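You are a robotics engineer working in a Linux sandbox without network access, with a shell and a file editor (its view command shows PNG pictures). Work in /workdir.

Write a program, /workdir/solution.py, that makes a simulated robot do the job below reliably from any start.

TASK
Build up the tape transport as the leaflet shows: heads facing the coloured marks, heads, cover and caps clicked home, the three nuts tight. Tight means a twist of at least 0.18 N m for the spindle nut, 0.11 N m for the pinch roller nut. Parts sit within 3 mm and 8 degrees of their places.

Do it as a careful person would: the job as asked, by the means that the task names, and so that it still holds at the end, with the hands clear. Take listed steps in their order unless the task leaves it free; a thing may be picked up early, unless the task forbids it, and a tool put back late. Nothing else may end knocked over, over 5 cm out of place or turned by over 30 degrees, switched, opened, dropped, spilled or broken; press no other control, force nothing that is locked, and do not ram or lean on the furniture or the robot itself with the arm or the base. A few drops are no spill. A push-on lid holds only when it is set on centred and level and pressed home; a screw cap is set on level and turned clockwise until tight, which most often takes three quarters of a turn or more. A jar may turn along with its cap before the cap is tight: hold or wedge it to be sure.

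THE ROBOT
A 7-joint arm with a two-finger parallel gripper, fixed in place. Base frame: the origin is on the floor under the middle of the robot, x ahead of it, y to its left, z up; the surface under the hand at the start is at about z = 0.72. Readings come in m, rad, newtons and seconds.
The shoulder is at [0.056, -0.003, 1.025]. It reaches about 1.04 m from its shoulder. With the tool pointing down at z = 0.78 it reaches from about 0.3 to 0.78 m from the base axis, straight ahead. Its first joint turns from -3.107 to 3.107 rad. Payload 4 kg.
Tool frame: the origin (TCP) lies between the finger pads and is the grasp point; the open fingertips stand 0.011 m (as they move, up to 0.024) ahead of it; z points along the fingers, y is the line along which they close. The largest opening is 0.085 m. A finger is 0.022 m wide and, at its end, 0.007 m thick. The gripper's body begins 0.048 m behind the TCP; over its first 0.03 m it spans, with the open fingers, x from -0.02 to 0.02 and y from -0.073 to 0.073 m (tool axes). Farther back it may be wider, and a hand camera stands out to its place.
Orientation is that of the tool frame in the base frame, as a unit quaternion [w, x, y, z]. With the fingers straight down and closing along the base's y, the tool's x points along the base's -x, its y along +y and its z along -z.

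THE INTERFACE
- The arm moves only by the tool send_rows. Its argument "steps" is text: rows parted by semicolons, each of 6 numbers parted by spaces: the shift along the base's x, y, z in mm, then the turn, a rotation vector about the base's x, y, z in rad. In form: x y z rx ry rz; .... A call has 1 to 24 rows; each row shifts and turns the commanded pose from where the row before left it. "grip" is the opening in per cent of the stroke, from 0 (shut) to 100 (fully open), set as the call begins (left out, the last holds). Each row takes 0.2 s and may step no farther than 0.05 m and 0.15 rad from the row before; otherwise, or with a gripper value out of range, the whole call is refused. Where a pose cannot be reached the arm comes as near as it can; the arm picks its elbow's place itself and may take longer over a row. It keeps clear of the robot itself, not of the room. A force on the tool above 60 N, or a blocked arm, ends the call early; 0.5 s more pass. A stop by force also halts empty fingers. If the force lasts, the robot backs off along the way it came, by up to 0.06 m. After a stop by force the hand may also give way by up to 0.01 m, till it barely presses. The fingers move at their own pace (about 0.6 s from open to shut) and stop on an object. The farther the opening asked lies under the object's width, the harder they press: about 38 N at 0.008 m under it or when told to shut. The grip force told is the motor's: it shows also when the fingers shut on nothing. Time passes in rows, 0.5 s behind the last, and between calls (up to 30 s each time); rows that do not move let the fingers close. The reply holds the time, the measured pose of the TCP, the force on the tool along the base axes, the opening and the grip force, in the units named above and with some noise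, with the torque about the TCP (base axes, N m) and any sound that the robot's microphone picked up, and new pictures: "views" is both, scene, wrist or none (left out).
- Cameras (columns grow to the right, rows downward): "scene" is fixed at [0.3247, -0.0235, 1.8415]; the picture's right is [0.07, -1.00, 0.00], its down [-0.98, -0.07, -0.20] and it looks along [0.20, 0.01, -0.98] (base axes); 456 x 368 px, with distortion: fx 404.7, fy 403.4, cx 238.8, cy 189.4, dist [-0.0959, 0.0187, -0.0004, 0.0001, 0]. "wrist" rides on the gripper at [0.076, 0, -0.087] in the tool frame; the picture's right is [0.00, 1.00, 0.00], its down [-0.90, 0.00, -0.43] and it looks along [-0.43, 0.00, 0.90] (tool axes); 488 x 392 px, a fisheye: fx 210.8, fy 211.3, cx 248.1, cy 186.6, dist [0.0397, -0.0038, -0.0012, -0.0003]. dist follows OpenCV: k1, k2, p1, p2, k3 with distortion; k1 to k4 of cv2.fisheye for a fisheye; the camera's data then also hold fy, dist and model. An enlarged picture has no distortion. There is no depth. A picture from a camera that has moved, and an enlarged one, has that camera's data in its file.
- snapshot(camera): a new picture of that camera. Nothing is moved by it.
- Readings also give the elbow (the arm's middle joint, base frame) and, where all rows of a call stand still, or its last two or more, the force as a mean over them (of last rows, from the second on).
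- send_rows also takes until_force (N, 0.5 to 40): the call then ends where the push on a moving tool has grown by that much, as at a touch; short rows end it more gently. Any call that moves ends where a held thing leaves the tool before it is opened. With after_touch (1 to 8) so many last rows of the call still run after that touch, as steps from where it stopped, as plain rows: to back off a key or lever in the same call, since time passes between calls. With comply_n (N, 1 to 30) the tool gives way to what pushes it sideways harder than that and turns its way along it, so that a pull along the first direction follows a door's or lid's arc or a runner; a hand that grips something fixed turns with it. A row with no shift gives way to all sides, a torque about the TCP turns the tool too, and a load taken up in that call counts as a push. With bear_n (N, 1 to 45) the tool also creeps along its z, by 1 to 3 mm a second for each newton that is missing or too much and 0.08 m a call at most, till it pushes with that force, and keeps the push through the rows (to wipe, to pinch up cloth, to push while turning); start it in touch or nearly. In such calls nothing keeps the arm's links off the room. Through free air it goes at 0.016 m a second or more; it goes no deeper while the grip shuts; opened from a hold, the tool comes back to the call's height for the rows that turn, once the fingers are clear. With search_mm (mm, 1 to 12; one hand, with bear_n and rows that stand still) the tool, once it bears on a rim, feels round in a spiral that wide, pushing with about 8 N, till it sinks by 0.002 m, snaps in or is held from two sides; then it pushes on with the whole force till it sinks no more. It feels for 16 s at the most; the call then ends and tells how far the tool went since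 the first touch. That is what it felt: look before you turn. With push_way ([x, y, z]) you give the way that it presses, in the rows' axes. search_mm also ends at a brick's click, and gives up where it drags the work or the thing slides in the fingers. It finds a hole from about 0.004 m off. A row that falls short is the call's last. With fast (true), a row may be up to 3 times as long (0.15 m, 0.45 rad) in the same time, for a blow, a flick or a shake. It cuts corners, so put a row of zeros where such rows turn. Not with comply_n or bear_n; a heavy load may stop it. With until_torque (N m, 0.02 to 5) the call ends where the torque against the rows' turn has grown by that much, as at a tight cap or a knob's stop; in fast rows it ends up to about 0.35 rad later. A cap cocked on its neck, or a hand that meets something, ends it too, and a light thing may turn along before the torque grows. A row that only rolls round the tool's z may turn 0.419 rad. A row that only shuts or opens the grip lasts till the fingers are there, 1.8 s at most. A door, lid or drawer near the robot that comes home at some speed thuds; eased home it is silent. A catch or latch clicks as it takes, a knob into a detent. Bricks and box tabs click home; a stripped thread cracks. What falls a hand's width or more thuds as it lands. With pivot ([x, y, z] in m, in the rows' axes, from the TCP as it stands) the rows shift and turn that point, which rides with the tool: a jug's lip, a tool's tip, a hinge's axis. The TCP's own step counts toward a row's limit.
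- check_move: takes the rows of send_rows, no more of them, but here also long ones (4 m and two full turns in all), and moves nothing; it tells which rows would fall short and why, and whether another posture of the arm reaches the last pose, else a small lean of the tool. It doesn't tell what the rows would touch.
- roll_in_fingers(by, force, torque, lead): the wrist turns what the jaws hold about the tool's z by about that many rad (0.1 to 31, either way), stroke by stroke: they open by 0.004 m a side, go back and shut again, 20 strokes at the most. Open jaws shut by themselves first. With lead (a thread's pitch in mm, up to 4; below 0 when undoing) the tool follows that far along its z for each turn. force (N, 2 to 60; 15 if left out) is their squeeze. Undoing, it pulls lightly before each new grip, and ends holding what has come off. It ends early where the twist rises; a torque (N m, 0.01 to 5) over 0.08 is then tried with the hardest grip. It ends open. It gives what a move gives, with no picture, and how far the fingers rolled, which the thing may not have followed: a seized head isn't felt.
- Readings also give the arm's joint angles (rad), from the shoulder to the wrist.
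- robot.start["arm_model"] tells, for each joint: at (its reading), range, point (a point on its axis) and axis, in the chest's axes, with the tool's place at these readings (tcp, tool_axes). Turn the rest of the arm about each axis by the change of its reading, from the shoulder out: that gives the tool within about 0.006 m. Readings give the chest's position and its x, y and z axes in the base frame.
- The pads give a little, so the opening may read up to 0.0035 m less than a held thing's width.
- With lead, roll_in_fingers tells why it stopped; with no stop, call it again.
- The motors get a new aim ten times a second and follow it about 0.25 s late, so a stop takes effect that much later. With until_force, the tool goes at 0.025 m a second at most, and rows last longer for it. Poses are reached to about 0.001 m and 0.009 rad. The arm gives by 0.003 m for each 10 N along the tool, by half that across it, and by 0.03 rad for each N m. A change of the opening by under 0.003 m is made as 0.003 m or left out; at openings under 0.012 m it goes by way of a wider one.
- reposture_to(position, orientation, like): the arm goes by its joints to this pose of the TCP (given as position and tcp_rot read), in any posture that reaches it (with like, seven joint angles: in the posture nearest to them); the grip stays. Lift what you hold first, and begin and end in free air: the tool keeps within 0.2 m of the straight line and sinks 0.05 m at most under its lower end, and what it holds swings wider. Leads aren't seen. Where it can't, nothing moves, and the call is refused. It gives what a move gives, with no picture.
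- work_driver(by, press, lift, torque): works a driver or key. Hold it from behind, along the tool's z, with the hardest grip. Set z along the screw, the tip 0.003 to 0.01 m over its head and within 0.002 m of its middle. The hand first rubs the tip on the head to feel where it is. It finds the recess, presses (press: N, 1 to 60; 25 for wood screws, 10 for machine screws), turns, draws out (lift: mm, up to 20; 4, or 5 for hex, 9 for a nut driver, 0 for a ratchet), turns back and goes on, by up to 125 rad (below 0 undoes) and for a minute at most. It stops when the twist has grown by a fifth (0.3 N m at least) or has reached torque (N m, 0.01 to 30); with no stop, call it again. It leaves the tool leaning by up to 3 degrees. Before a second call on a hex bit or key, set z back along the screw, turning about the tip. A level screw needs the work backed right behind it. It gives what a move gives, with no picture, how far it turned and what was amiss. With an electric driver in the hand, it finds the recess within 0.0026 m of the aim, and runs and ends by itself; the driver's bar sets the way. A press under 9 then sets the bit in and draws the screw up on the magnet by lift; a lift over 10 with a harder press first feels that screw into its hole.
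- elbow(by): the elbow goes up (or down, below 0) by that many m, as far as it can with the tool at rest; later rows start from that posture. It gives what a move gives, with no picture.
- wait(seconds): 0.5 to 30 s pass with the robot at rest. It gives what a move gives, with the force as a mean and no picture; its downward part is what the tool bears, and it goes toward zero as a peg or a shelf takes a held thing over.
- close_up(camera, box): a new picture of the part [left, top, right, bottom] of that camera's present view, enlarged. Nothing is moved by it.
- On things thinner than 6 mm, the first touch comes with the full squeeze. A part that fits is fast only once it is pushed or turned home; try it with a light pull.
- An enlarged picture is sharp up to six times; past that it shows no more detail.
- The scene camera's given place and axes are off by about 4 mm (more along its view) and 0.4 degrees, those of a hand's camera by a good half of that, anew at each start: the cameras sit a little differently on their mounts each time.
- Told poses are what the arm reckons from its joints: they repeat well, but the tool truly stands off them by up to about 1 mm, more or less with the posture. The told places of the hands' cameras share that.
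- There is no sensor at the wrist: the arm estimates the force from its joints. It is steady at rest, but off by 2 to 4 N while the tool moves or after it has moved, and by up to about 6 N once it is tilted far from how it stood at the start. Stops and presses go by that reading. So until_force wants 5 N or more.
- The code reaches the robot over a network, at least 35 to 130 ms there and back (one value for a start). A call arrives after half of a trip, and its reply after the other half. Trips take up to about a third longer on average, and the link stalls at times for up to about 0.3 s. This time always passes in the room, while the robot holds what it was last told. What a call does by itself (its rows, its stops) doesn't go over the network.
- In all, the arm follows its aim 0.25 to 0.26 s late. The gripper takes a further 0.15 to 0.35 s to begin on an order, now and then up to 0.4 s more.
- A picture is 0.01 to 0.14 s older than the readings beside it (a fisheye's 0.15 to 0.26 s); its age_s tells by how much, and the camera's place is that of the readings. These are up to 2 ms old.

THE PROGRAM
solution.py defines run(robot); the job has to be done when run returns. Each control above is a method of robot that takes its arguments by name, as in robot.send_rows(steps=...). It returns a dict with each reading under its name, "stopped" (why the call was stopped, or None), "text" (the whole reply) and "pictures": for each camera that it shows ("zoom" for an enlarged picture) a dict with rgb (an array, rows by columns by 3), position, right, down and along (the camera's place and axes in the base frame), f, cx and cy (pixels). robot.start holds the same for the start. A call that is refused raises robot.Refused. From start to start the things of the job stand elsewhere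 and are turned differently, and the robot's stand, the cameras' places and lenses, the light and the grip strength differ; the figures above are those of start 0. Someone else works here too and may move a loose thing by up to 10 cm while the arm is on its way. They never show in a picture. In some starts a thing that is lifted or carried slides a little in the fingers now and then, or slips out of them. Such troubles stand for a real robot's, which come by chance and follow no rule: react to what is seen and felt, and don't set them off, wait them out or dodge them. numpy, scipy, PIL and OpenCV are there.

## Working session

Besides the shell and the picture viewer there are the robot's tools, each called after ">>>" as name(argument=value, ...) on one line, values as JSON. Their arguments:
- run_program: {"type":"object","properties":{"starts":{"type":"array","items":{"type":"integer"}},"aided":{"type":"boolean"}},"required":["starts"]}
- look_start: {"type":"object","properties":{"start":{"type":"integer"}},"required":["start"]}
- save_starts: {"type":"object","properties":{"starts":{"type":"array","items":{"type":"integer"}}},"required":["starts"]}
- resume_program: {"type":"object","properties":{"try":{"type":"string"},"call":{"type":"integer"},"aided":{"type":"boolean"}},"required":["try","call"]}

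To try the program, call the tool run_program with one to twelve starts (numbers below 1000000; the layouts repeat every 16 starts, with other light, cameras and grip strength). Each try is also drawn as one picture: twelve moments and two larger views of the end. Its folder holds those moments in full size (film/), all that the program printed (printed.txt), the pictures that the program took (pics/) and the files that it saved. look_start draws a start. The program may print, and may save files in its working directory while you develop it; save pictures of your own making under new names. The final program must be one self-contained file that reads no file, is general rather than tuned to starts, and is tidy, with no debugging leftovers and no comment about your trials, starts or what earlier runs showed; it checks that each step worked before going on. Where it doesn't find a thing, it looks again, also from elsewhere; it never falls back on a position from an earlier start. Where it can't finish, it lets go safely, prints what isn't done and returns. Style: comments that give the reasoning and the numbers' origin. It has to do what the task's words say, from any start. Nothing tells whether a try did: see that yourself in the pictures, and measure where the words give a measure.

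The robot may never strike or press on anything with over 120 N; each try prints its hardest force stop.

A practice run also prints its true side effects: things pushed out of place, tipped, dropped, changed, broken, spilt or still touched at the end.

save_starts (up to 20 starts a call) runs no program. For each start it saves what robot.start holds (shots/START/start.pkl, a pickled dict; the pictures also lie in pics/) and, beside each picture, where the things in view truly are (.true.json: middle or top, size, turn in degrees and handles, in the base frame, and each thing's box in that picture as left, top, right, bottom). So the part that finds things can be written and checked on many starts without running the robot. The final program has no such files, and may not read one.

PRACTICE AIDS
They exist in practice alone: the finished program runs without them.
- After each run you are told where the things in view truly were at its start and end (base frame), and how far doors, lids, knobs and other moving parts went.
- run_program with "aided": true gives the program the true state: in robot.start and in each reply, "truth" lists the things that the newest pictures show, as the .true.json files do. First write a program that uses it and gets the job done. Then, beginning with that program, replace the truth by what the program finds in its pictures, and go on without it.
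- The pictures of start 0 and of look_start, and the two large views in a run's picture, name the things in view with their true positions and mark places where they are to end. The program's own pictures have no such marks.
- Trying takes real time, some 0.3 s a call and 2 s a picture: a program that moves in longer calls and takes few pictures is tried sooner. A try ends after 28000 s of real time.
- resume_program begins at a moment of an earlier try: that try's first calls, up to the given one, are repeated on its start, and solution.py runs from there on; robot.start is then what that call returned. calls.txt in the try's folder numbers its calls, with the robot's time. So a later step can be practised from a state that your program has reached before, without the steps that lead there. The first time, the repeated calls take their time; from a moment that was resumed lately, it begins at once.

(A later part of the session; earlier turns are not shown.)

```bash
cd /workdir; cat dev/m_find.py
```

```text
from m_kinds import *


# ---------------------------------------------------------------- finding parts in pictures
# A fit is scored by the share of its outline that the pictures bear out. Chance gives up to 0.25; a true fit gives
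# 0.45 to 0.8, as faint edges are missed. The limits below lie between the two, lower where a second look follows.

FINE = np.array([2.5, 2, 1.5, 1, 0.7]) * MM      # shrinking reaches for a fit that is nearly right


def enclosure(view, frame, spots):
    """How fully (0 to 1) each spot (in the frame) is ringed by edges 5 to 20 mm away, as a small part's middle is."""
    eye, level = frame.inverse()(view.camera.p), spots[..., 2].mean()
    xs, ys = (eye[k] + np.arange(-300, 301) * MM for k in (0, 1))
    rgb = sample(view.rgb, view.project(frame(np.stack(np.broadcast_arrays(xs[:, None], ys[None, :], level), -1))))
    field = cv2.resize(edge_field(rgb, 1.0, 1.2), (301, 301), interpolation=cv2.INTER_AREA)
    around = []
    for a in np.arange(12) * np.pi / 6:
        spoke = np.zeros((21, 21), np.uint8)
        ends = [tuple(np.round(10 + r * np.array([np.cos(a), np.sin(a)])).astype(int).tolist()) for r in (2.5, 10)]
        around.append(cv2.dilate(field @ np.float32([np.cos(2 * a), np.sin(2 * a)]), cv2.line(spoke, *ends, 1),
                                 borderType=cv2.BORDER_REPLICATE))
    weakest = np.sort(around, 0)[1:7].mean(0)
    on_level = (spots - eye)[..., 1::-1] * (eye[2] - level) / (eye[2] - spots[..., 2:])
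    return sample(np.pad(weakest, 1), on_level / (2 * MM) + 151)


def search(kind, turns, point, reach, floor, views, count=2):
    """The likeliest poses of a part whose middle is within reach of the point and whose lowest point is in the floor's range.

    Every orientation's outline is slid over every view at once, as a sparse matrix times the view's shifted edge fields.
    """
    cell = max(1.3 * MM, kind.radius / 14)
    steps = np.arange(-np.ceil(reach / cell), np.ceil(reach / cell) + 1) * cell
    under = -((kind.shape.points[::3] - kind.middle) @ turns[:, 2].T).min(0)
    heights = np.arange(floor[0] + under.min(), floor[1] + under.max() + cell, 1.5 * cell)
    point = np.r_[point[:2], heights.mean()]
    shifts = lattice(steps, steps, heights - point[2])
    half, fine = int(1.15 * kind.radius / cell) + 1, max(2, round(cell / (0.9 * MM)))
    total = 0
    for view in views:
        distance, sight = np.linalg.norm(view.camera.p - point), unit(view.camera.p - point)
        right = unit(np.cross(view.camera.R[:, 1], -sight))
        axes = np.c_[right, np.cross(right, sight), sight]

        def flatten(points):
            local = points @ axes
            return local[..., :2] / (1 - local[..., 2:] / distance) / cell

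        slides = np.round(flatten(shifts)).astype(int)
        slide = np.abs(slides).max()
        ticks = np.arange(-(half + slide) * fine, (half + slide) * fine + 1) * cell / fine
        rgb = sample(view.rgb, view.project(point + ticks[None, :, None] * axes[:, 0] + ticks[:, None, None] * axes[:, 1]))
        field = edge_field(rgb, 0.9, 0.55 * fine)[::fine, ::fine]
        shifted = np.lib.stride_tricks.sliding_window_view(field, (2 * slide + 1,) * 2, (0, 1)).reshape(-1, (2 * slide + 1) ** 2)
        points, tangents = kind.sketch(sight @ turns) @ turns.transpose(0, 2, 1)
        column, row = np.clip(np.round(flatten(points)).astype(int) + half, 0, 2 * half).transpose(2, 0, 1)
        u, v = unit(tangents @ axes[:, :2]).transpose(2, 0, 1)
        index = 2 * (row * (2 * half + 1) + column)
        outlines = sparse.csr_matrix((np.stack([v * v - u * u, -2 * u * v], 2).astype(np.float32).ravel(),
                                      np.stack([index, index + 1], 2).ravel(), np.arange(len(turns) + 1) * 2 * u.shape[1]),
                                     (len(turns), len(shifted)))
        total = total + (outlines @ shifted)[:, (slides[:, 1] + slide) * (2 * slide + 1) + slides[:, 0] + slide] / u.shape[1]
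    lowest = heights[None, :] - under[:, None]
    total = total.reshape(len(turns), -1, len(heights)) - 9 * ((lowest < floor[0] - cell) | (lowest > floor[1] + cell))[:, None]
    total = total.reshape(len(turns), -1)
    best, found = total.max(1) / len(views), []
    for _ in range(min(count, len(turns))):
        i = np.argmax(best)
        found.append((best[i], Pose(turns[i], point + shifts[np.argmax(total[i])] - turns[i] @ kind.middle)))
        best[np.einsum("nij,ij->n", turns, turns[i]) > 1 + 2 * np.cos(0.5)] = -9
    return found


def tones(rgb, white):
    c = np.log(rgb / white + 0.05)
    return np.stack([c[..., 0] - c[..., 1], (c[..., 0] + c[..., 1]) / 2 - c[..., 2], c.mean(-1)], -1)


def likeness(name, pose, views, white):
    """How well (0 to 1) the painted faces have this part's colour. Glare pales level faces, so the richest samples count."""
    kind, tone = LOOKS[name]
    samples = []
    for view in views:
        points = pose(kind.paint[~kind.shape.hides(kind.paint, pose.inverse()(view.camera.p))])
        points = points[view.shows(points)]
        if len(points):
            samples.append(tones(sample(view.rgb, view.project(points)), white))
    if sum(map(len, samples)) < 4:
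        return 0.5      # as for a reel table on its top: its underside is a mirror
    samples = np.vstack(samples)
    rich = np.linalg.norm(samples[:, :2], axis=1)
    seen = np.r_[np.median(samples[rich >= np.percentile(rich, 65), :2], 0), np.percentile(samples[:, 2], 75)]
    return 1 / (1 + np.sum(((seen - tone) / [0.35, 0.65, 1.0]) ** 2) ** 2)


def back_to_front(name, pose, view, white):
    """Whether a head has its colour where its bare metal face should be, rather than as far towards its back."""
    tone, colour = np.array(LOOKS[name][1][:2]), []
    for x in (-9.2, 8.1):
        points = np.vstack([lattice(x, (-8.9, 8.9), range(3, 20, 4)), lattice(x, (-4, 0, 4), (0.1, 21.9))]) * MM
        points = pose(points[~HEAD.shape.hides(points, pose.inverse()(view.camera.p))])
        points = points[view.shows(points)]
        if len(points) < 3:
            return False
        colour.append(np.median(tones(sample(view.rgb, view.project(points)), white)[:, :2] @ tone) / (tone @ tone))
    return colour[0] > colour[1] + 0.2


def evidence(kind, pose, views):
    """The length of outline (mm a view) that the pictures bear out beyond chance, and the share of it."""
    found = np.concatenate([support(kind.shape, pose, view) for view in views])
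    return np.sum(found - 0.25) * kind.shape.step / len(views), found.sum() / max(len(found), 20)


def jiggled(kind, pose, views):
    """Bevels show as double edges that a fit can stick on, so it is restarted from all round while that helps."""
    size = max(1.5 * MM, kind.radius / 9)
    best = evidence(kind, pose, views)[0]
    for _ in range(3):
        before = best
        for step in np.vstack([np.eye(6), -np.eye(6)]) * np.repeat([size, 0.09], 3):
            R = pose.R @ turn(step[3:])
            trial = refine(kind.shape, Pose(R, pose(kind.middle + step[:3]) - R @ kind.middle), views,
                           np.geomspace(0.8 * size, 0.7 * MM, 6), (0.004, 0.15))
            if (length := evidence(kind, trial, views)[0]) > best:
                best, pose = length, trial
        if best < 1.03 * before:
            break
    return pose


def best_pose(kind, poses, views):
    """The best fit from these first guesses. A head's body is nearly square, so its quarter turns are tried as well."""
    if kind is HEAD:
        turns = [turn(UP * quarter * np.pi / 2) for quarter in (1, 2, 3)]
        poses = poses + [poses[0] * Pose(R, (X - R @ X) * x * MM) for R in turns for x in (0, 1.5)]
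    poses = [refine(kind.shape, pose, views, FINE, (0.003, 0.1)) for pose in poses]
    poses = sorted(poses, key=lambda pose: -evidence(kind, pose, views)[0])[:3]
    return max((jiggled(kind, pose, views) for pose in poses), key=lambda pose: evidence(kind, pose, views)[0])


SMALL = [name for name in LOOKS if name != "head cover"]


class Finder:
    """Keeps the bench's list of loose parts true to what the hand's camera sees."""

    def __init__(self, bench):
        self.bench = bench
        self.doubtful = []
        self.lost_at = None      # where a part left the fingers, until it is found again

    def floor(self, point, radius):
        """The lowest and highest level that a part lying about here can rest on, be it on a fitted one or a cord."""
        deck = self.bench.deck
        around = deck.inverse()(point) + np.vstack([circle(radius, 0), circle(radius / 2, 0)])
        levels = ground(around[:, 0], around[:, 1]) + deck.p[2]
        tops = [part.pose(part.kind.shape.points)[:, 2].max() for part in self.bench.parts
                if part.fitted and np.linalg.norm((part.pose(part.kind.shape.points) - point)[:, :2], axis=1).min() < radius / 2]
        return levels.min() - MM, max(levels.max(), *tops, 0) + 4 * MM

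    def identify(self, point, views, names, reach=0.009):
        """The best of the named parts about this point, scored by its edges and its colour, or None."""
        best = None
        for kind in dict.fromkeys(LOOKS[name][0] for name in names):
            floor, fits = self.floor(point, kind.radius + reach), []
            reaches = np.geomspace(max(2.5 * MM, kind.radius / 8), 0.7 * MM, 10)
            for turns, favour in ((kind.resting, 1.1), (kind.askew, 1.0)):
                for _, pose in search(kind, turns, point, reach, floor, views, 6 if kind in (HEAD, COVER) else 2):
                    pose = refine(kind.shape, pose, views, reaches[::2], (0.004, 0.15))
                    fits.append((favour * evidence(kind, pose, views)[0], favour, pose))
            polished = []
            for _, favour, pose in sorted(fits, key=lambda fit: -fit[0])[:3 if kind in (HEAD, COVER) else 1]:
                pose = refine(kind.shape, pose, views, reaches[2:], (0.004, 0.15))
                length, share = evidence(kind, pose, views)
                polished.append((favour * length, share, pose))
            length, share, pose = max(polished, key=lambda fit: fit[0])
            # The deck's markings and the leaflet's pictures can pass for parts, but only for ones sunk into them.
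            balls = np.c_[kind.shape.points, np.zeros(len(kind.shape.points))]
            if self.bench.clearance(balls, pose, self.bench.fixtures()[2:]) < -5 * MM:
                continue
            for name in (name for name in names if LOOKS[name][0] is kind):
                like = likeness(name, pose, views, self.bench.white)
                merit = max(length, 0) ** 0.5 * share ** 2 * like
                if share > 0.3 and like > 0.1 and (best is None or merit > best[0]):
                    best = merit, Part(name, pose, share * like ** 0.25)

    def showing(self, views, point, radius):
        """The nearest views that show most of what lies round a point."""
        ring = point + circle(radius, 0.004, 8)
        views = sorted(views, key=lambda view: np.linalg.norm(view.camera.p - point))
        return [view for view in views if view.shows(ring).sum() >= 6][:4]

    def suspects(self, views, least):
        """Places in these views where a small part seems to lie, the likeliest first."""
        deck = self.bench.deck
        x, y = np.meshgrid(np.arange(-370, 260, 2) * MM, np.arange(-540, 450, 2) * MM, indexing="ij")
        spots = np.dstack([x, y, ground(x, y) + 10 * MM])
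        coarse, total, weights = deck(spots[::3, ::3]), 0, 0.3
        for view in views:
            seen = view.shows(coarse.reshape(-1, 3) + UP * 0.006, 20).reshape(coarse.shape[:2])
            seen &= unit(view.camera.p - coarse)[..., 2] > 0.7
            weight = cv2.resize(cv2.erode(seen.astype(np.float32), np.ones((3, 3))), x.shape[::-1])
            total, weights = total + weight * enclosure(view, deck, spots), weights + weight
        ringed = cv2.GaussianBlur(total / weights, (0, 0), 1.5)
        peaks = (ringed == cv2.dilate(ringed, np.ones((15, 15)))) & (ringed > least)
        return deck(spots[peaks][np.argsort(-ringed[peaks])])

    def cover_suspects(self, views, turns):
        """The cover is too long to be ringed by edges, so its outline is slid over everything, tile by tile."""
        found = []
        for x, y, _ in lattice(np.arange(-300, 201, 100), np.arange(-400, 401, 100), 0) * MM:
            point = self.bench.deck(np.array([x, y, ground(x, y) + 0.015]))
            near = self.showing(views, point, 0.05)
            for match, pose in search(COVER, turns, point, 0.052, self.floor(point, 0.07), near) if near else []:
                if match > 0.2 and (seeing := self.showing(views, pose.p, 0.05)):
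                    pose = refine(COVER.shape, pose, seeing, np.geomspace(8, 1.5, 6) * MM, (0.006, 0.15))
                    merit = evidence(COVER, pose, seeing)[0] * likeness("head cover", pose, seeing, self.bench.white)
                    found.append((merit * len(seeing) / (len(seeing) + 1), pose(COVER.middle)))
        return [point for _, point in sorted(found, key=lambda fit: -fit[0])[:4]]

    def part_at(self, point):
        for part in self.bench.parts:
            inside = part.kind.shape.gap(part.pose.inverse()(point[None]), np.zeros(1)) < 3 * MM
            if inside or np.linalg.norm(point - part.middle) < 0.3 * part.kind.radius:
                return part
        return None

    def sweep(self, views, points, names):
        """For each of the points that no known part explains: the best of the named parts there, or None."""
        found = []
        for point in points:
            near = self.showing(views, point, 0.02)
            if near and self.part_at(point) is None:
                found.append((point, self.identify(point, near, names, 0.014 if "head cover" in names else 0.009)))
        return found

    def survey(self, views):
        """Lists the parts on the board and the desk. Their names are first guesses, to be confirmed from close by."""
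        deck, parts = self.bench.deck, self.bench.parts
        covers = [part for _, part in self.sweep(views, self.cover_suspects(views, COVER.resting), ["head cover"]) if part]
        parts += sorted(covers, key=lambda part: -part.score)[:1]
        points = [point for point in self.suspects(views, 0.3) if ground(*deck.inverse()(point)[:2]) < 0]
        for point, part in self.sweep(views, points[:15], SMALL):
            if part and part.score > 0.4:
                parts.append(part)
            else:
                self.doubtful.append(point)

    def laid_flat(self, part, views):
        """A part that lies nearly flat on one level lies quite flat, which settles what the pictures show least well."""
        kind, pose, deck = part.kind, part.pose, self.bench.deck
        up = max(kind.rests, key=lambda up: up @ pose.R[2])
        points = deck.inverse()(pose(kind.shape.points))
        levels = ground(points[:, 0], points[:, 1])
        if angle(up, pose.R[2]) > 0.18 or np.ptp(levels) > 0 or abs(points[:, 2].min() - levels[0]) > 2 * MM:
            return pose
        R = swing(pose.R @ up, UP) @ pose.R
        flat = refine(kind.shape, Pose(R, part.middle - R @ kind.middle), views, np.array([1.2, 1, 0.7]) * MM,
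                      (0.003, 0.003, 0.003, 1e-4, 1e-4, 0.1))
        return flat if evidence(kind, flat, views)[1] > 0.87 * evidence(kind, pose, views)[1] else pose

    def cords_round(self, part, views):
        """Points of the coloured leads and plugs near a part: those that look vivid in every view that shows them."""
        deck, span = self.bench.deck, np.arange(-1, 1.01, 0.04) * (part.kind.radius + 0.03)
        points = deck(lattice(span, span, np.arange(2, 15, 2) * MM) + np.r_[deck.inverse()(part.middle)[:2], DESK_LEVEL * MM])
        points = points[ground(*deck.inverse()(points).T[:2]) < (DESK_LEVEL + 1) * MM]
        votes, back = np.zeros(len(points)), part.pose.inverse()
        for view in views if len(points) else []:
            seen = view.shows(points) & ~part.kind.shape.hides(back(points), back(view.camera.p), 2 * MM)
            red, yellow, _ = tones(sample(view.rgb, view.project(points)), self.bench.white).T
            # The desk is grey and the board brown, (0.35, 0.5) on these scales.
            votes += seen * np.where(np.hypot(red - 0.2, 0.7 * (yellow - 0.3)) > 0.6, 1, -len(views))
        return points[votes >= 2]

    def inspect(self, point, name):
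        """Looks closely at a place where the named part is expected, and lists whatever part really lies there."""
        bench, known = self.bench, self.part_at(point)
        views = bench.close_views(point, LOOKS[name][0].radius)
        if known and not known.fitted:
            bench.parts.remove(known)
        part = self.identify(point, views, [name], 0.014)
        if part is None or part.score < 0.55:
            second = self.identify(point, views, SMALL, 0.014) if name in SMALL else self.identify(point, views, [name], 0.03)
            part = second if name in SMALL or part is None or (second and second.score > part.score) else part
        if part is None and known and known.inspected and not known.fitted:
            part = known      # put down in a pose that isn't searched for, it may still fit as it was left
        if part is None or self.part_at(part.middle):
            return None
        part.pose = best_pose(part.kind, [part.pose] + ([known.pose] if known and known.name == part.name else []), views)
        part.score = evidence(part.kind, part.pose, views)[1] * likeness(part.name, part.pose, views, bench.white) ** 0.25
        if part.score < 0.43:
            return None
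        # A nut is taken to be the way up that it was left, or else upright; its post will tell if it isn't.
        top = known.pose.z if known and known.inspected and known.name == part.name else UP
        if part.kind in (PINCH_NUT, SPINDLE_NUT) and part.pose.z @ top < 0:
            part.pose = part.kind.flipped(part.pose)
        part.pose, part.inspected = self.laid_flat(part, views), True
        bench.parts.append(part)
        bench.cords = self.cords_round(part, views)
        return part

    def leads(self, name):
        """Places worth a close look for the named part. Each list is drawn up only when the ones before have failed."""
        def loose():
            return [part for part in self.bench.parts if not part.fitted and (part.name in SMALL) == (name in SMALL)]

        def unexplained(stations):
            views = self.bench.overview(stations)
            if name in SMALL:
                points = self.suspects(views, 0.2)[:32]
            else:
                points = self.cover_suspects(views, np.vstack([COVER.resting, spun(COVER.rests[1:], 48)]))
            found = self.sweep(views, points, [name])
            return [point for point, part in sorted(found, key=lambda f: -f[1].score if f[1] else 0)[:6]]

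        def round_about(point):
            # Moved or dropped, a part is most likely still within a hand's width or two of where it was.
            x, y, _ = self.bench.deck.inverse()(point) / MM
            return unexplained([(x - 70, y - 70), (x + 50, y), (x - 70, y + 70)])

        # A dropped part may lie in the way of its twin, so it is looked for first.
        if self.lost_at is not None:
            yield from round_about(self.lost_at)
            yield from unexplained(STATIONS)
        for part in sorted(loose(), key=lambda part: (not part.inspected, -part.score)):
            if part.name == name:
                yield part.middle
                yield from round_about(part.middle)
        while self.doubtful and name in SMALL:
            yield self.doubtful.pop(0)
        yield from [part.middle for part in sorted(loose(), key=lambda part: part.score) if not part.inspected]
        yield from unexplained(STATIONS)
        yield from unexplained([(x - 60, y + 90) for x, y in STATIONS])

    def locate(self, name):
        for point in self.leads(name):
            part = self.inspect(point, name)
            if part and part.name == name:
                self.lost_at = None
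                return part
        return None
```

View /workdir/runs/034_start208/film.png

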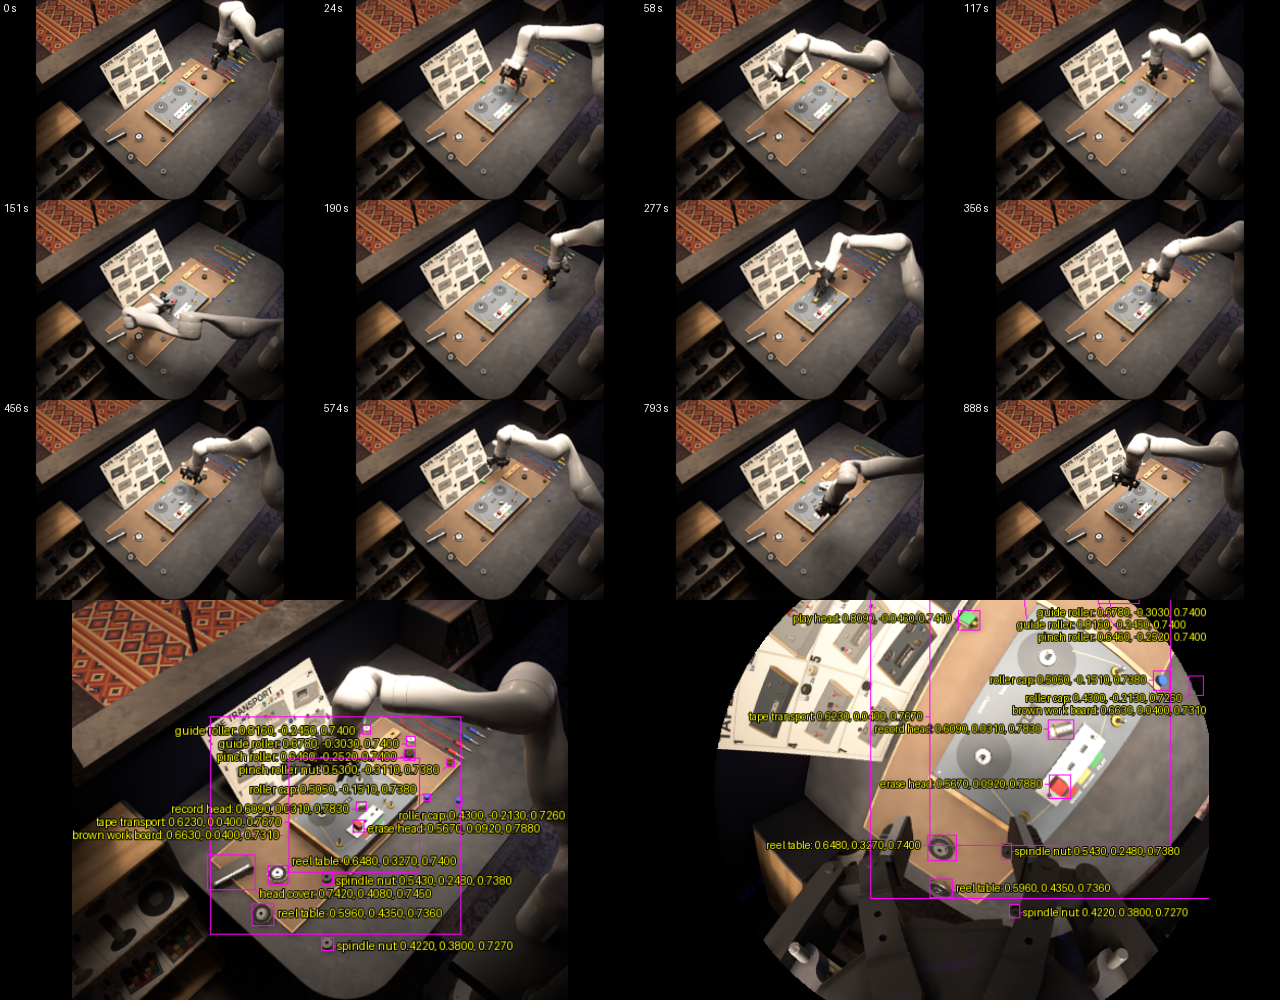

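View /workdir/runs/034_start211/film.png

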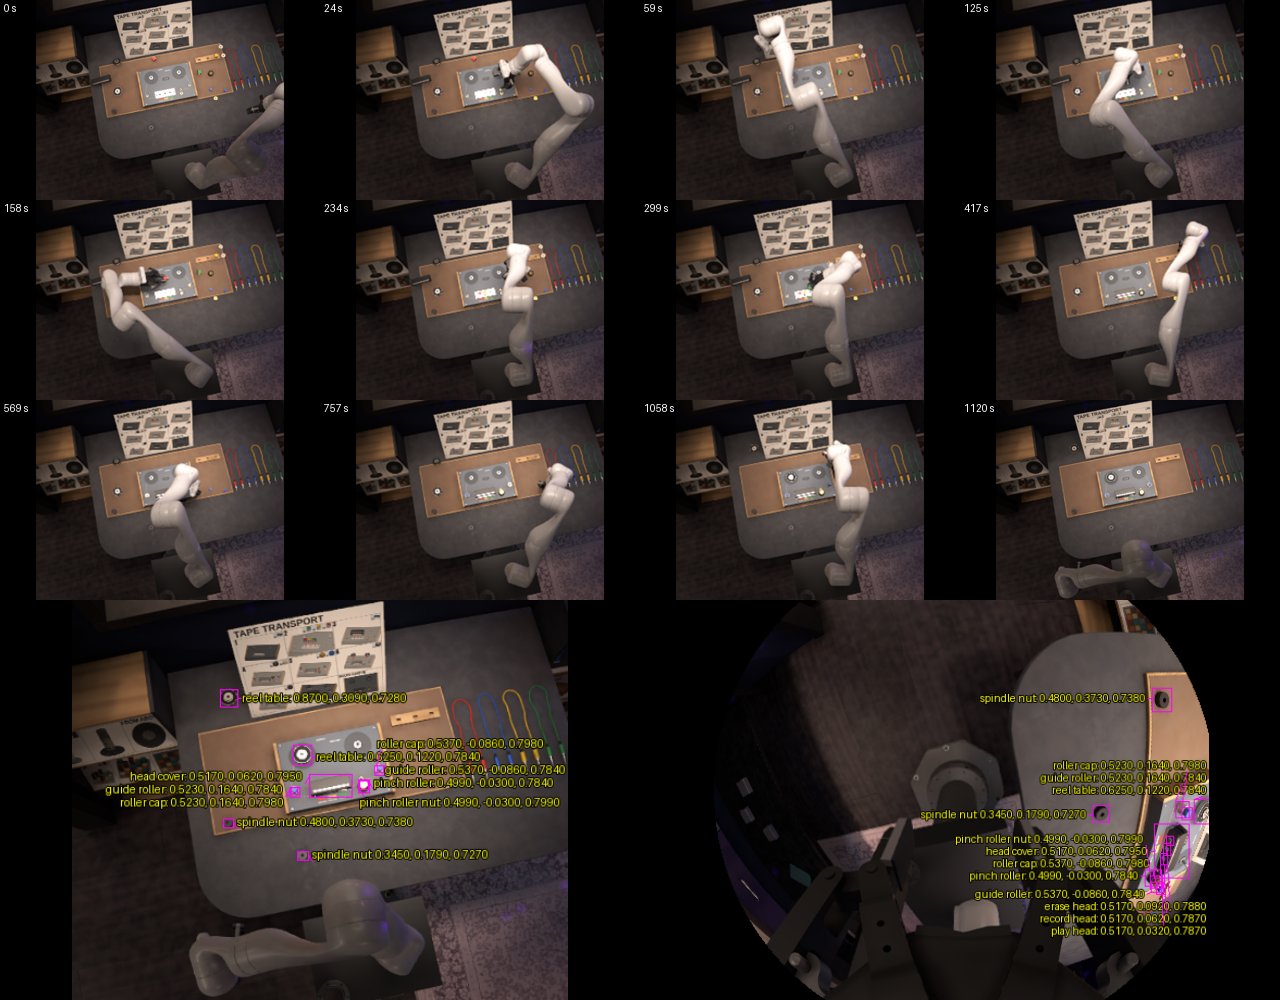

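```bash
cd /workdir; cat dev/m_bench.py dev/m_kinds.py; cat dev/t_pics.py; cat dev/drv.py dev/tap.py
```

```text
from m_fit import *


# ---------------------------------------------------------------- the bench: what stands where, moving and looking

def facing(yaw, lean=(0, 0, 0)):
    """The tool pointing down, turned by yaw and then leant by a rotation vector."""
    return turn(lean) @ turn(UP * yaw) @ DOWN


class Bench:
    def __init__(self, robot):
        self.robot, self.arm = robot, Arm(robot)
        self.lens = robot.start["pictures"]["wrist"]
        self.told_camera = self.arm.pose.inverse() * camera_pose(self.lens)
        self.mount = Pose()
        self.deck = None
        self.parts = []
        self.cords = np.zeros((0, 3))
        self.white = None

    # -- room to move

    def fixtures(self):
        if self.deck is None:
            return []
        return [(DESK, self.deck), (BOARD, self.deck), (DECK, self.deck), (LEAFLET, self.deck * LEAFLET_ON_DECK)]

    def obstacles(self, but=None):
        return self.fixtures() + [(part.kind.shape, part.pose) for part in self.parts if part is not but]

    def clearance(self, balls, pose, obstacles):
        """The least gap between the balls, placed at this pose, and the obstacles."""
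        centres, gap = pose(balls[:, :3]), 1.0
        for shape, place in obstacles:
            gap = min(gap, shape.gap((centres - place.p) @ place.R, balls[:, 3]))
        return gap

    def travel(self, goal, grip=None, load=None, but=None, rest=1):
        """Goes to a pose in free air, rising over what is in the way by no more than it takes."""
        arm = self.arm
        balls = hand_balls(arm.opening if grip is None else max(grip, arm.opening))
        balls = balls if load is None else np.vstack([balls, load])
        obstacles = self.obstacles(but)
        poses = [arm.pose] + arm.between(goal)
        ends = [self.clearance(balls, pose, obstacles) for pose in (poses[0], poses[-1])]
        lifts = []
        for pose in poses:
            # Loose things stand up to 30 mm high and may have been moved, so the middle of a way is kept above that.
            away = [np.linalg.norm(pose.p - end.p) + 0.1 * np.linalg.norm(turn_vector(pose.R @ end.R.T))
                    for end in (poses[0], poses[-1])]
            wanted = min(0.014, *(gap - MM + 0.3 * d for gap, d in zip(ends, away)))
            lift = 0.0
            if self.deck is not None:
                lowest = np.min(pose(balls[:, :3])[:, 2] - balls[:, 3])
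                lift = np.clip(self.deck.p[2] - 0.004 - lowest, 0, min(away))
            while lift < 0.2 and self.clearance(balls, pose.shifted(UP * lift), obstacles) < wanted:
                lift += 0.006
            lifts.append(lift)
        padded = np.r_[0, lifts, 0]
        lifts = np.max([padded[:-2], padded[1:-1], padded[2:]], 0)
        way = [pose.shifted(UP * lift) for pose, lift in zip(poses, lifts)]
        stopped = arm.follow(way[0 if lifts[0] > 0 else 1:] + ([goal] if lifts[-1] > 0 else []), 0.045, rest, grip=grip)
        if stopped or np.linalg.norm(arm.pose.p - goal.p) > 0.012:
            raise Setback(f"the hand didn't arrive ({stopped})")
        if arm.swivel() > 0.4:
            arm.call("elbow", by=0.3)

    # -- looking

    def look(self, point, radius):
        """An enlarged picture from the hand's camera of what lies within the radius of a point."""
        lens = self.lens
        c = (self.arm.pose * self.told_camera).inverse()(point)
        corners = (c[:2] + radius * np.array([[-1, -1], [1, -1], [1, 1], [-1, 1]])) / max(c[2], 0.03)
        r = np.linalg.norm(corners, axis=1, keepdims=True)
        theta = np.arctan(r)
        bent = theta * (1 + sum(k * theta ** (2 * i + 2) for i, k in enumerate(lens["dist"][:4])))
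        uv = corners / r * bent * [lens["f"], lens["fy"]] + [lens["cx"], lens["cy"]]
        uv = np.clip(uv, 0, lens["rgb"].shape[1::-1])
        box = [int(v) for v in np.r_[np.floor(uv.min(0)), np.ceil(uv.max(0))]]
        try:
            picture = self.robot.close_up(camera="wrist", box=box)["pictures"]["zoom"]
        except self.robot.Refused as refusal:
            raise Setback(f"the robot refused a picture ({refusal})") from None
        told = camera_pose(picture)
        view = View(picture, told * self.mount)
        view.tool = told * self.told_camera.inverse()
        view.screens = [(finger_shape(self.arm.opening), view.tool)]
        return view

    def vantage(self, point, eye, within=0.45):
        """A hand pose that has the camera at the eye and the point in free view within this angle of its axis, or None."""
        arm, outward = self.arm, unit(np.cross(eye, UP))
        turns = np.array([facing(yaw, outward * lean) for lean in np.radians([0, 15, 30, 45, -15])
                          for yaw in np.radians(np.arange(0, 360, 15))])
        places = eye - turns @ self.told_camera.p
        sight = unit(point - eye) @ turns
        # The fingers come into view 25 degrees from the tool's axis, on the side away from the camera.
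        fine = arm.reaches(turns, places, 0.005) & (sight @ self.told_camera.z > np.cos(within)) & (sight[:, 0] > -0.35)
        cost = np.abs(arm.roll(turns, places) - arm.reply["joint angles"][6])
        cost += 2 * np.linalg.norm(turns[:, :, 2] - arm.pose.z, axis=1)
        balls, obstacles = hand_balls(STROKE), self.obstacles()
        for i in sorted(np.flatnonzero(fine), key=lambda i: cost[i])[:12]:
            if self.clearance(balls, Pose(turns[i], places[i]), obstacles) > 0.02:
                return Pose(turns[i], places[i])
        return None

    def look_from(self, point, offset, radius, grip=None):
        """Looks at a point from this offset, or from as near to it as the arm gets."""
        inward = -unit(point * [1, 1, 0])
        for pull in sorted(np.arange(-0.14, 0.3, 0.02), key=abs):
            pose = self.vantage(point, point + offset + pull * inward, 0.6)
            if pose is not None:
                self.travel(pose, grip, rest=2)
                view = self.look(point, radius)
                view.screens += self.fixtures()[2:]
                return view
        raise Setback("no place to look from")

    def find_deck(self):
        """Finds the deck from high up, then measures it and the camera's mount from five hand poses."""
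        self.arm.reposture(Pose(facing(np.pi / 2), (0.5, 0, 1.03)))
        level = 0.772   # the desk is told to be at about 0.72; the plate lies 52 mm above it
        for y in (0.05, 0.3, -0.2):
            view = self.look_from(np.array([0.55, y, level]), np.array([-0.03, 0, 0.36]), 0.33, STROKE)
            deck = spot_deck(view, level)
            if support(DECK, deck, view).mean() > 0.4:
                break
        else:
            raise Setback("the deck isn't in sight")
        self.deck, views = deck, []
        middle = deck(np.array([-25, 0, 0]) * MM)
        bearing = np.arctan2(middle[1], middle[0])
        # Half turns of the hand show the mount's error across the tool, opposite leans its error along it.
        for yaw, lean in np.radians([(90, -20), (90, 25), (180, 5), (270, 25), (270, -20)]):
            R = facing(bearing + yaw) @ turn([0, lean, 0])
            sight = R @ unit(self.told_camera.z + [0.2, 0, 0])
            self.travel(Pose(R, middle - 0.22 * sight - R @ self.told_camera.p), STROKE, rest=3)
            views.append(self.look(middle, 0.115))
        deck, self.mount = fit_mount(views, deck, np.array([9, 9, 8, 7, 6, 5, 4, 3, 2, 1.5, 1, 0.7, 0.5, 0.5]) * MM)
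        if min(support(DECK, deck, view).mean() for view in views) < 0.5:
            raise Setback("the deck doesn't match its pictures")
        self.deck = Pose(swing(deck.z, UP) @ deck.R, deck.p)
        plate = deck(np.array([(x, y, 0) for x in (-20, -10, 0, 10) for y in (-20, 0, 20)]) * MM)
        self.white = np.median(np.vstack([sample(view.rgb, view.project(plate)) for view in views]), 0)

    def overview(self, stations):
        """Views from above of the desk around these places (deck frame, mm)."""
        return [self.look_from(self.deck(np.array([x, y, BOARD_LEVEL]) * MM), np.array([-0.02, 0, 0.33]), 0.19, 0.012)
                for x, y in stations]

    def close_views(self, point, radius):
        """Three views of a thing, from directions some 30 degrees apart."""
        out = unit(point * [1, 1, 0])
        side = np.cross(UP, out)
        height = 0.17 + radius
        offsets = [height * (UP + 0.3 * side - 0.1 * out), height * (UP - 0.5 * out), height * (UP - 0.3 * side - 0.1 * out)]
        if (self.arm.pose.p - point) @ side < 0:
            offsets.reverse()
        return [self.look_from(point, offset, radius + 0.025, 0.06) for offset in offsets]


# Places (deck frame, mm) to look down on, in a winding order; views 380 mm wide from there overlap by half.
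STATIONS = [(x, y) for k, y in enumerate(range(-400, 401, 200)) for x in (-200, -20, 160)[::(-1) ** k]]
from m_bench import *
from scipy import sparse


# ---------------------------------------------------------------- the loose parts
# Each part's frame is that of its fitted state: z up, origin in the middle of its underside, front towards -x.

def directions(count):
    """Directions spread evenly over the sphere."""
    z = 1 - (2 * np.arange(count) + 1) / count
    a = np.arange(count) * np.pi * (3 - 5 ** 0.5)
    return np.c_[np.sqrt(1 - z * z) * np.cos(a), np.sqrt(1 - z * z) * np.sin(a), z]


SIGHTS = directions(400)
X, Y = np.eye(3)[:2]


def circle(r, z, n=10):
    a = np.linspace(0, 2 * np.pi, n, endpoint=False)
    return np.c_[r * np.cos(a), r * np.sin(a), z + 0 * a]


def lattice(xs, ys, zs):
    return np.stack(np.meshgrid(xs, ys, zs, indexing="ij"), -1).reshape(-1, 3)


def spun(ups, count):
    """Orientations that have one of these part directions upward, each in so many turns about the vertical."""
    return np.array([turn(UP * yaw) @ swing(up, UP) for up in ups for yaw in np.arange(count) * 2 * np.pi / count])


class Kind:
    """A kind of part: its shape, points on its painted faces, the directions that can point up when it lies flat,
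    and the orientations to try for it in a picture. A reversible one may be fitted either way up."""

    def __init__(self, shape, paint, rests, resting, askew, reversible=False):
        self.shape, self.paint, self.rests = shape, np.vstack(paint) * MM, rests
        self.resting, self.askew, self.reversible = resting, askew, reversible
        self.middle = (shape.points.min(0) + shape.points.max(0)) / 2
        self.radius = np.linalg.norm(shape.points - self.middle, axis=1).max()
        self.sketches = None

    def flipped(self, pose):
        R = pose.R @ turn(X * np.pi)
        return Pose(R, pose(self.middle) - R @ self.middle)

    def sketch(self, sights):
        """For each direction to an eye (part's frame), 72 of the edge points that show, from the middle, and their tangents."""
        if self.sketches is None:
            self.sketches = []
            for sight in SIGHTS:
                eye = self.middle + 0.25 * sight
                points, tangents = self.shape.edges(eye)
                seen = np.flatnonzero(~self.shape.hides(points, eye) & (np.abs(tangents @ sight) < 0.95))
                seen = seen[np.linspace(0, len(seen) - 1, 72).astype(int)]
                self.sketches.append((points[seen] - self.middle, tangents[seen]))
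            self.sketches = np.array(self.sketches, np.float32)
        return self.sketches[np.argmax(sights @ SIGHTS.T, 1)].transpose(1, 0, 2, 3)


def round_kind(shape, paint, faces_alike=False, reversible=False):
    tilts = np.array([swing(UP, up) for up in directions(330) if up[2] > -0.05 or not faces_alike])
    return Kind(shape, paint, [UP, -UP], spun([UP], 1), tilts, reversible)


def head_kind():
    s = Shape(1.5)
    s.box(-7.9, 10.8, -8.8, 8.8, 0.3, 21.7)
    s.box(-2.65, 2.65, -5.75, 5.75, -6.8, 0.3)
    arc = [(-11.9 + 2.4 * t * t, -8.4 * t) for t in np.linspace(-1, 1, 7)]
    s.prism([(-7.9, 8.4), *arc, (-7.9, -8.4)], 0.4, 21.5)
    for z in (0.4, 21.5):
        for a, b in zip(arc[:-1], arc[1:]):
            s.line((*a, z), (*b, z))
    for end in (arc[0], arc[-1]):
        s.line((*end, 0.4), (*end, 21.5))
    paint = [lattice((-5, 1.5, 8), (-9, 9), (4, 11, 18)), lattice((11.2,), (-5, 0, 5), (4, 11, 18)),
             lattice((-5, 1.5, 8), (-5, 0, 5), (22.2,)), lattice((-5.5, 7), (-5, 0, 5), (-0.2,))]
    return Kind(s, paint, [Y, -Y, -X, -UP], spun([Y, -Y], 36), np.vstack([spun([UP, -UP, X, -X], 36), spun(directions(150), 22)]))


def cover_kind():
    s = Shape(3)
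    s.block(-19, 19, -58, 58, 18, 29)
    s.block(8, 19, -58, 58, 0, 18)
    s.rect(-19, 19, -58, 58, 28.6)
    s.rect(-13.9, -8.8, -50, 50, 29)
    s.line((-19, -44, 18), (-19, 44, 18))
    s.line((19, -58, 0), (19, 58, 0))
    for side in (-1, 1):
        s.box(-19, -8, *sorted((side * 44, side * 58)), 0, 26)
        s.barrel(6, 0, 18, 0, side * 50.5, rings=(0,))
        s.line((19, side * 58, 0), (19, side * 58, 26))
    paint = [lattice((-3, 6, 14), np.linspace(-50, 50, 5), (29.2,)), lattice((-19.2, 19.2), np.linspace(-50, 50, 5), (23,))]
    tilted = [unit(UP + a * X + b * Y) for a in (-0.25, 0, 0.25) for b in (-0.13, 0, 0.13)]
    return Kind(s, paint, [UP, -UP, X, -X], spun([UP], 72), spun(tilted + [-UP, X, -X], 72))


def guide_roller_kind():
    s = Shape(1.5)
    s.barrel(12.5, 0, 3)
    s.barrel(11, 3, 13, rings=())
    s.barrel(12.5, 13, 16)
    for z in (0, 16):
        s.ring(4.0, z)
    return round_kind(s, [circle(8.5, -0.2), circle(8.5, 16.2), circle(11.2, 8)], faces_alike=True, reversible=True)


def pinch_roller_kind():
    s = Shape(1.5)
    s.barrel(17, 0.7, 14.8)
    for z in (0, 15.7):
        s.ring(8, z)
        s.ring(4.35, z)
    return round_kind(s, [circle(12.5, 0.5), circle(12.5, 15), circle(17.2, 8)], faces_alike=True, reversible=True)


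def nut_kind(radius, bore):
    """Only a faint chamfer tells a nut's underside from its top, but only from that side does it take the thread."""
    s = Shape(1.5)
    s.barrel(radius, 0, 13, rings=())
    for z in (0, 13):
        s.ring(radius - 0.4, z)
        s.ring(bore, z)
    paint = [circle(0.65 * radius, -0.2), circle(0.65 * radius, 13.2), circle(radius + 0.2, 6.5, 20)]
    return round_kind(s, paint, faces_alike=True)


def cap_kind():
    s = Shape(1.5)
    s.barrel(9, 0, 10.3)
    s.barrel(7.5, 10.3, 12, rings=(1,))
    s.ring(3.3, 0)
    return round_kind(s, [circle(6.5, -0.2), circle(4, 12.2), circle(9.2, 5)])


def reel_table_kind():
    s = Shape(2)
    s.barrel(27, 0, 10)
    s.ring(26.25, 10.6)
    s.ring(14.75, 10.6)
    s.barrel(13, 10, 16, rings=(1,))
    for z in (0, 16):
        s.ring(4.3, z)
    return round_kind(s, [circle(20.5, 10.7, 16)])


HEAD, COVER, GUIDE_ROLLER, PINCH_ROLLER = head_kind(), cover_kind(), guide_roller_kind(), pinch_roller_kind()
PINCH_NUT, SPINDLE_NUT, CAP, REEL_TABLE = nut_kind(11.5, 3.5), nut_kind(14, 4.35), cap_kind(), reel_table_kind()

# Each part's kind, and its tone as close pictures show it against the deck's plate, which takes out the light's colour.
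# A tone is three logs: red over green, yellow over blue, brightness.
LOOKS = {"erase head": (HEAD, (0.85, 0.65, -0.1)), "record head": (HEAD, (0.28, 1.3, 0.0)),
         "play head": (HEAD, (-0.36, 0.38, -0.15)), "head cover": (COVER, (0.15, 0.22, -0.55)),
         "pinch roller": (PINCH_ROLLER, (0.2, 0.25, -0.9)), "guide roller": (GUIDE_ROLLER, (0.09, 0.18, 0.4)),
         "pinch roller nut": (PINCH_NUT, (0.32, 1.05, -0.1)), "roller cap": (CAP, (-0.3, -0.65, -0.05)),
         "reel table": (REEL_TABLE, (0.1, 0.17, -0.9)), "spindle nut": (SPINDLE_NUT, (0.24, 0.34, -0.75))}


class Part:
    def __init__(self, name, pose, score=0.0):
        self.name, self.kind, self.pose, self.score = name, LOOKS[name][0], pose, score
        self.inspected = self.fitted = False

    @property
    def middle(self):
        return self.pose(self.kind.middle)
"""pictures taken by close_up calls a..b of a run"""
import sys,glob,cv2,numpy as np
run,a,b=sys.argv[1],int(sys.argv[2]),int(sys.argv[3]); n=int(sys.argv[4]) if len(sys.argv)>4 else 5; S=1300//n
calls=[int(l.split()[0]) for l in open(f'/workdir/runs/{run}/calls.txt') if l.split()[-1]=='close_up']
f=sorted(glob.glob(f'/workdir/runs/{run}/pics/*_zoom.png'),key=lambda x:int(x.split('/')[-1].split('_')[0])); assert len(f)==len(calls),(len(f),len(calls))
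im=[cv2.putText(cv2.resize(cv2.imread(x),(S,S),interpolation=cv2.INTER_AREA),str(c),(4,16),0,.55,(0,255,255),2) for c,x in zip(calls,f) if a<=c<=b]
im+=[0*im[0]]*(-len(im)%n); cv2.imwrite('/workdir/v/a.png',np.vstack([np.hstack(im[i:i+n]) for i in range(0,len(im),n)]))
"""dev helpers: checkpoints, truth comparison, pictures"""
import pickle,sys,traceback
from m_work import *
import m_kinds
from tap import Tap,SKIP
from measure import draw
KINDS={k:v for k,v in vars(m_kinds).items() if isinstance(v,Kind)}
class P(pickle.Pickler):
    def persistent_id(s,o):
        if isinstance(o,Tap): return 'robot'
        if isinstance(o,Kind): return [k for k,v in KINDS.items() if v is o][0]
def ck(w,*more):
    r=w.robot; P(open(f'ck_{r.n}.pkl','wb')).dump((r.n,w,more)); r.say('CHECKPOINT',r.n)
def restore(robot,fn):
    class U(pickle.Unpickler):
        def persistent_load(s,k): return robot if k=='robot' else KINDS[k]
    robot.n,w,more=U(open('/workdir/runs/'+fn,'rb')).load(); return w,more
def dk(w,p): return (w.bench.deck.inverse()(p)*1000).round(1).tolist()
def truth(w,name,near):
    T=[t for t in w.robot.truth or [] if t['name']==name]
    if not T: return None
    t=min(T,key=lambda t:np.linalg.norm(np.array(t['centre'])-near))
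    return f"true-est {((np.array(t['centre'])-near)*1000).round(1).tolist()} yaw {t.get('yaw')} tilt {t.get('tilt')} z {t.get('foot_top_z')}"+''.join(f' {k}={v}' for k,v in t.items() if k not in('name','centre','size','yaw','tilt','foot_top_z','box'))
def pic(w,tag,view,shape=None,pose=None):
    cv2.imwrite(f'{w.robot.n:04d}_{tag}.png',draw(view,shape,pose))

def said(arm): return ' | '.join(l for l in arm.reply['text'].split('\n') if l.split(':')[0] not in SKIP)[:150]
import m_work,m_find,time
def wrap(cls,name,after,before=None):
    f=getattr(cls,name)
    def g(s,*a,**k):
        x=before(s,*a) if before else None
        o=f(s,*a,**k); after(s,o,x,*a); return o
    setattr(cls,name,g)
def r1(v,k=1000): return np.round(np.array(v)*k,1).tolist()
W=[None]
def instrument():
    def a_loc(f,p,_,*a): w=W[0]; p and w.robot.say('=====',p.name,dk(w,p.middle),'up',p.pose.R[2].round(2),round(p.score,2),truth(w,p.name,p.middle))
    wrap(Finder,'locate',a_loc)
    def b_take(w,part,way): g=way.met*way.hold; w.robot.say(f'plan w{way.width*1000:.0f} sp{way.spread*1000:.0f} final={way.final} cost {way.cost:.1f} lean {np.degrees(angle(g.z,-UP)):.0f}/{np.degrees(angle(way.hold.z,-UP)):.0f}',r1(way.hold.p))
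    wrap(Worker,'take',lambda *a:0,b_take)
    def b_look(b,*a): return 0
    def a_look(b,v,*a): b.lastview=copy.copy(v); b.lastview.screens=list(v.screens)
    wrap(Bench,'look',a_look)
    def a_sight(w,o,_,part,pose): w.robot.say('sighted',part.name,round(o[0],2),r1(o[1]),truth(w,part.name,pose(part.kind.middle))); pic(w,'sight',w.bench.lastview,part.kind.shape,pose)
    wrap(Worker,'sighted',a_sight)
    def a_hold(w,o,h0):
        K=w.part.kind; v=w.bench.lastview
        w.robot.say('held',round(o,2),'tool',r1(w.held(K.middle)-h0(K.middle)),turn_vector(w.held.R@h0.R.T).round(2),'world',r1(v.tool.R@(w.held(K.middle)-h0(K.middle))),truth(w,w.part.name,v.tool(w.held(K.middle))))
        pic(w,'held',v,K.shape,v.tool*w.held); v.tensors={}; pickle.dump((w.part.name,v,h0,w.held,[t for t in w.robot.truth or [] if t['name']==w.part.name]),open(f'held_{w.robot.n}.pkl','wb'))
    wrap(Worker,'measure_hold',a_hold,lambda w:w.held)
    def a_hov(w,o,_,t): w.seated=o[0]*w.held.inverse(); w.robot.say('local',r1(o[0].p-t.p))
    wrap(Worker,'hover',a_hov)
    def st(w): return r1(w.arm.pose.p-getattr(w,"seated",Pose()).p)
    wrap(Worker,'bear',lambda w,o,x,f,*a:w.robot.say('bear',f,x,'->',st(w),w.arm.force.round(0),said(w.arm)[:110]),lambda w,*a:st(w))
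    wrap(Worker,'insert',lambda w,o,*a:w.robot.say('insert',o,st(w)))
    wrap(Worker,'drag',lambda w,o,x,p:w.robot.say('DRAGGED',p.name))
    wrap(Worker,'press',lambda w,o,*a:w.robot.say('PRESS',o))
    wrap(Worker,'recover',lambda w,o,x:w.robot.say('RECOVERED',None if w.finder.lost_at is None else dk(w,w.finder.lost_at)),lambda w:w.robot.say('SETBACK',sys.exc_info()[1],'|',said(w.arm)))
def job(robot,steps=None,fn=None,nuts=True):
    r=Tap(robot); instrument()
    if not nuts: Worker.tighten=lambda *a:True; f=Worker.sits; Worker.sits=lambda w,p,raised=None:f(w,p,raised or 0) if raised is not None else True
    if fn: w,(k0,)=restore(r,fn); W[0]=w; w.arm.note(robot.start)
    else:
        w=W[0]=Worker(r); k0=0; w.bench.find_deck(); w.finder.survey(w.bench.overview(STATIONS))
        r.say('survey',[(p.name,round(float(p.score),2)) for p in w.bench.parts],len(w.finder.doubtful))
    for k,step in enumerate(JOB):
        if k<k0 or (steps and k not in steps): continue
        w.bench.lastview=None; ck(w,k); w.do(step)
    r.say('DONE',round(time.time()-r.t0)); return w

def full(robot):
    """the real top level, with logging"""
    r=Tap(robot); instrument()
    def a_init(w,*a): W[0]=w
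    wrap(Worker,'__init__',a_init)
    wrap(Worker,'prepare',lambda w,*a:r.say('survey',[(p.name,round(float(p.score),2)) for p in w.bench.parts],len(w.finder.doubtful)))
    def b_do(w,step): w.bench.lastview=None; ck(w,[i for i,s in enumerate(JOB) if s is step][0])
    wrap(Worker,'do',lambda *a:0,b_do)
    import builtins
    def pr(*a): r.say('PRINT',*a); builtins.print(*a)
    m_work.print=pr
    m_work.run(r); r.say('DONE',round(time.time()-r.t0),'cpu',round(time.process_time()))
"""dev wrapper around the robot: logs calls to log.txt, keeps truth"""
import time,numpy as np
SKIP=('time','position','tcp_rot','contact_force','wrist_torque','gripper_width','grasp_force','joint angles','elbow','chest position','chest axes',"joints allow a turn about the tool's z of",'mean force','mean torque')
class Tap:
    def __init__(s,robot):
        s._r=robot; s.start=robot.start; s.Refused=robot.Refused; s.f=open('log.txt','w',buffering=1); s.n=0; s.t0=time.time(); s.truth=robot.start.get('truth'); s.last=time.time()
    def say(s,*a): print('#',*a,file=s.f)
    def __getattr__(s,name):
        def call(**k):
            t=time.time(); o=getattr(s._r,name)(**k); s.n+=1
            if o.get('truth'): s.truth=o['truth']
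            kk={a:(round(b,2) if isinstance(b,float) else b) for a,b in k.items() if a!='steps'}
            if 'steps' in k:
                R=np.array([[float(x) for x in r.split()] for r in k['steps'].split(';')]); kk['n']=len(R); kk['d']=R.sum(0).round(2).tolist()
            m=f"{s.n} [{t-s.t0:.0f}s cpu{t-s.last:.1f}] {name} {kk}"
            if 'position' in o: m+=f" -> {o['position']} F{o['contact_force']} w{o['gripper_width']} g{o['grasp_force']} j={np.round(o['joint angles'],1).tolist()} "+' | '.join(l for l in o['text'].split('\n') if l.split(':')[0] not in SKIP)
            print(m,file=s.f); s.last=time.time(); return o
        return call
```

```bash
cd /workdir; ls runs/034_start208 runs/034_start208/pics | head -30; wc -l runs/034_start208/calls.txt; cut -c1-110 runs/034_start208/calls.txt | sed -n '120,215p'
```

```text
runs/034_start208:
calls.txt
film
film.png
pics
printed.txt
solution.py

runs/034_start208/pics:
000_scene.json
000_scene.png
000_wrist.json
000_wrist.png
004_zoom.json
004_zoom.png
006_zoom.json
006_zoom.png
009_zoom.json
009_zoom.png
012_zoom.json
012_zoom.png
016_zoom.json
016_zoom.png
019_zoom.json
019_zoom.png
022_zoom.json
022_zoom.png
024_zoom.json
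024_zoom.png
027_zoom.json
456 runs/034_start208/calls.txt
120 238.5 s send_rows
121 239.9 s send_rows
122 245.4 s send_rows
123 248.0 s send_rows
124 249.6 s elbow
125 249.7 s close_up
126 250.1 s close_up
127 251.3 s send_rows
128 253.2 s send_rows
129 255.1 s send_rows
130 256.7 s send_rows
131 258.7 s send_rows
132 258.9 s close_up
133 262.1 s send_rows
134 262.3 s close_up
135 263.9 s send_rows
136 264.0 s close_up
137 276.7 s send_rows
138 279.5 s send_rows
139 282.6 s elbow
140 282.7 s close_up
141 284.0 s send_rows
142 286.0 s send_rows
143 287.4 s send_rows
144 288.8 s send_rows
145 290.1 s send_rows
146 291.3 s send_rows
147 294.4 s send_rows
148 295.9 s elbow
149 296.0 s close_up
150 298.3 s send_rows
151 298.4 s close_up
152 300.4 s send_rows
153 300.6 s close_up
154 312.0 s send_rows
155 312.1 s close_up
156 314.4 s send_rows
157 314.5 s close_up
158 316.6 s send_rows
159 316.7 s close_up
160 322.7 s send_rows
161 322.8 s close_up
162 324.4 s send_rows
163 324.6 s close_up
164 326.4 s send_rows
165 326.5 s close_up
166 333.8 s send_rows
167 333.9 s close_up
168 335.8 s send_rows
169 335.9 s close_up
170 337.5 s send_rows
171 337.6 s close_up
172 344.6 s send_rows
173 344.7 s close_up
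174 346.7 s send_rows
175 346.8 s close_up
176 348.7 s send_rows
177 348.8 s close_up
178 356.0 s send_rows
179 356.1 s close_up
180 358.0 s send_rows
181 358.1 s close_up
182 359.9 s send_rows
183 360.1 s close_up
184 365.7 s send_rows
185 365.8 s close_up
186 367.6 s send_rows
187 367.8 s close_up
188 369.6 s send_rows
189 369.7 s close_up
190 378.0 s send_rows
191 378.2 s close_up
192 380.5 s send_rows
193 380.7 s close_up
194 383.1 s send_rows
195 383.2 s close_up
196 385.7 s send_rows
197 385.8 s close_up
198 388.3 s send_rows
199 388.4 s close_up
200 390.9 s send_rows
201 391.0 s close_up
202 393.2 s send_rows
203 393.3 s close_up
204 395.6 s send_rows
205 395.7 s close_up
206 398.1 s send_rows
207 398.3 s close_up
208 400.7 s send_rows
209 400.8 s close_up
210 403.3 s send_rows
211 403.4 s close_up
212 405.9 s send_rows
213 406.0 s close_up
214 408.4 s send_rows
215 408.6 s close_up
```

```bash
cd /workdir; python dev/t_pics.py 034_start208 126 189 6
```

```text
(no output)
```

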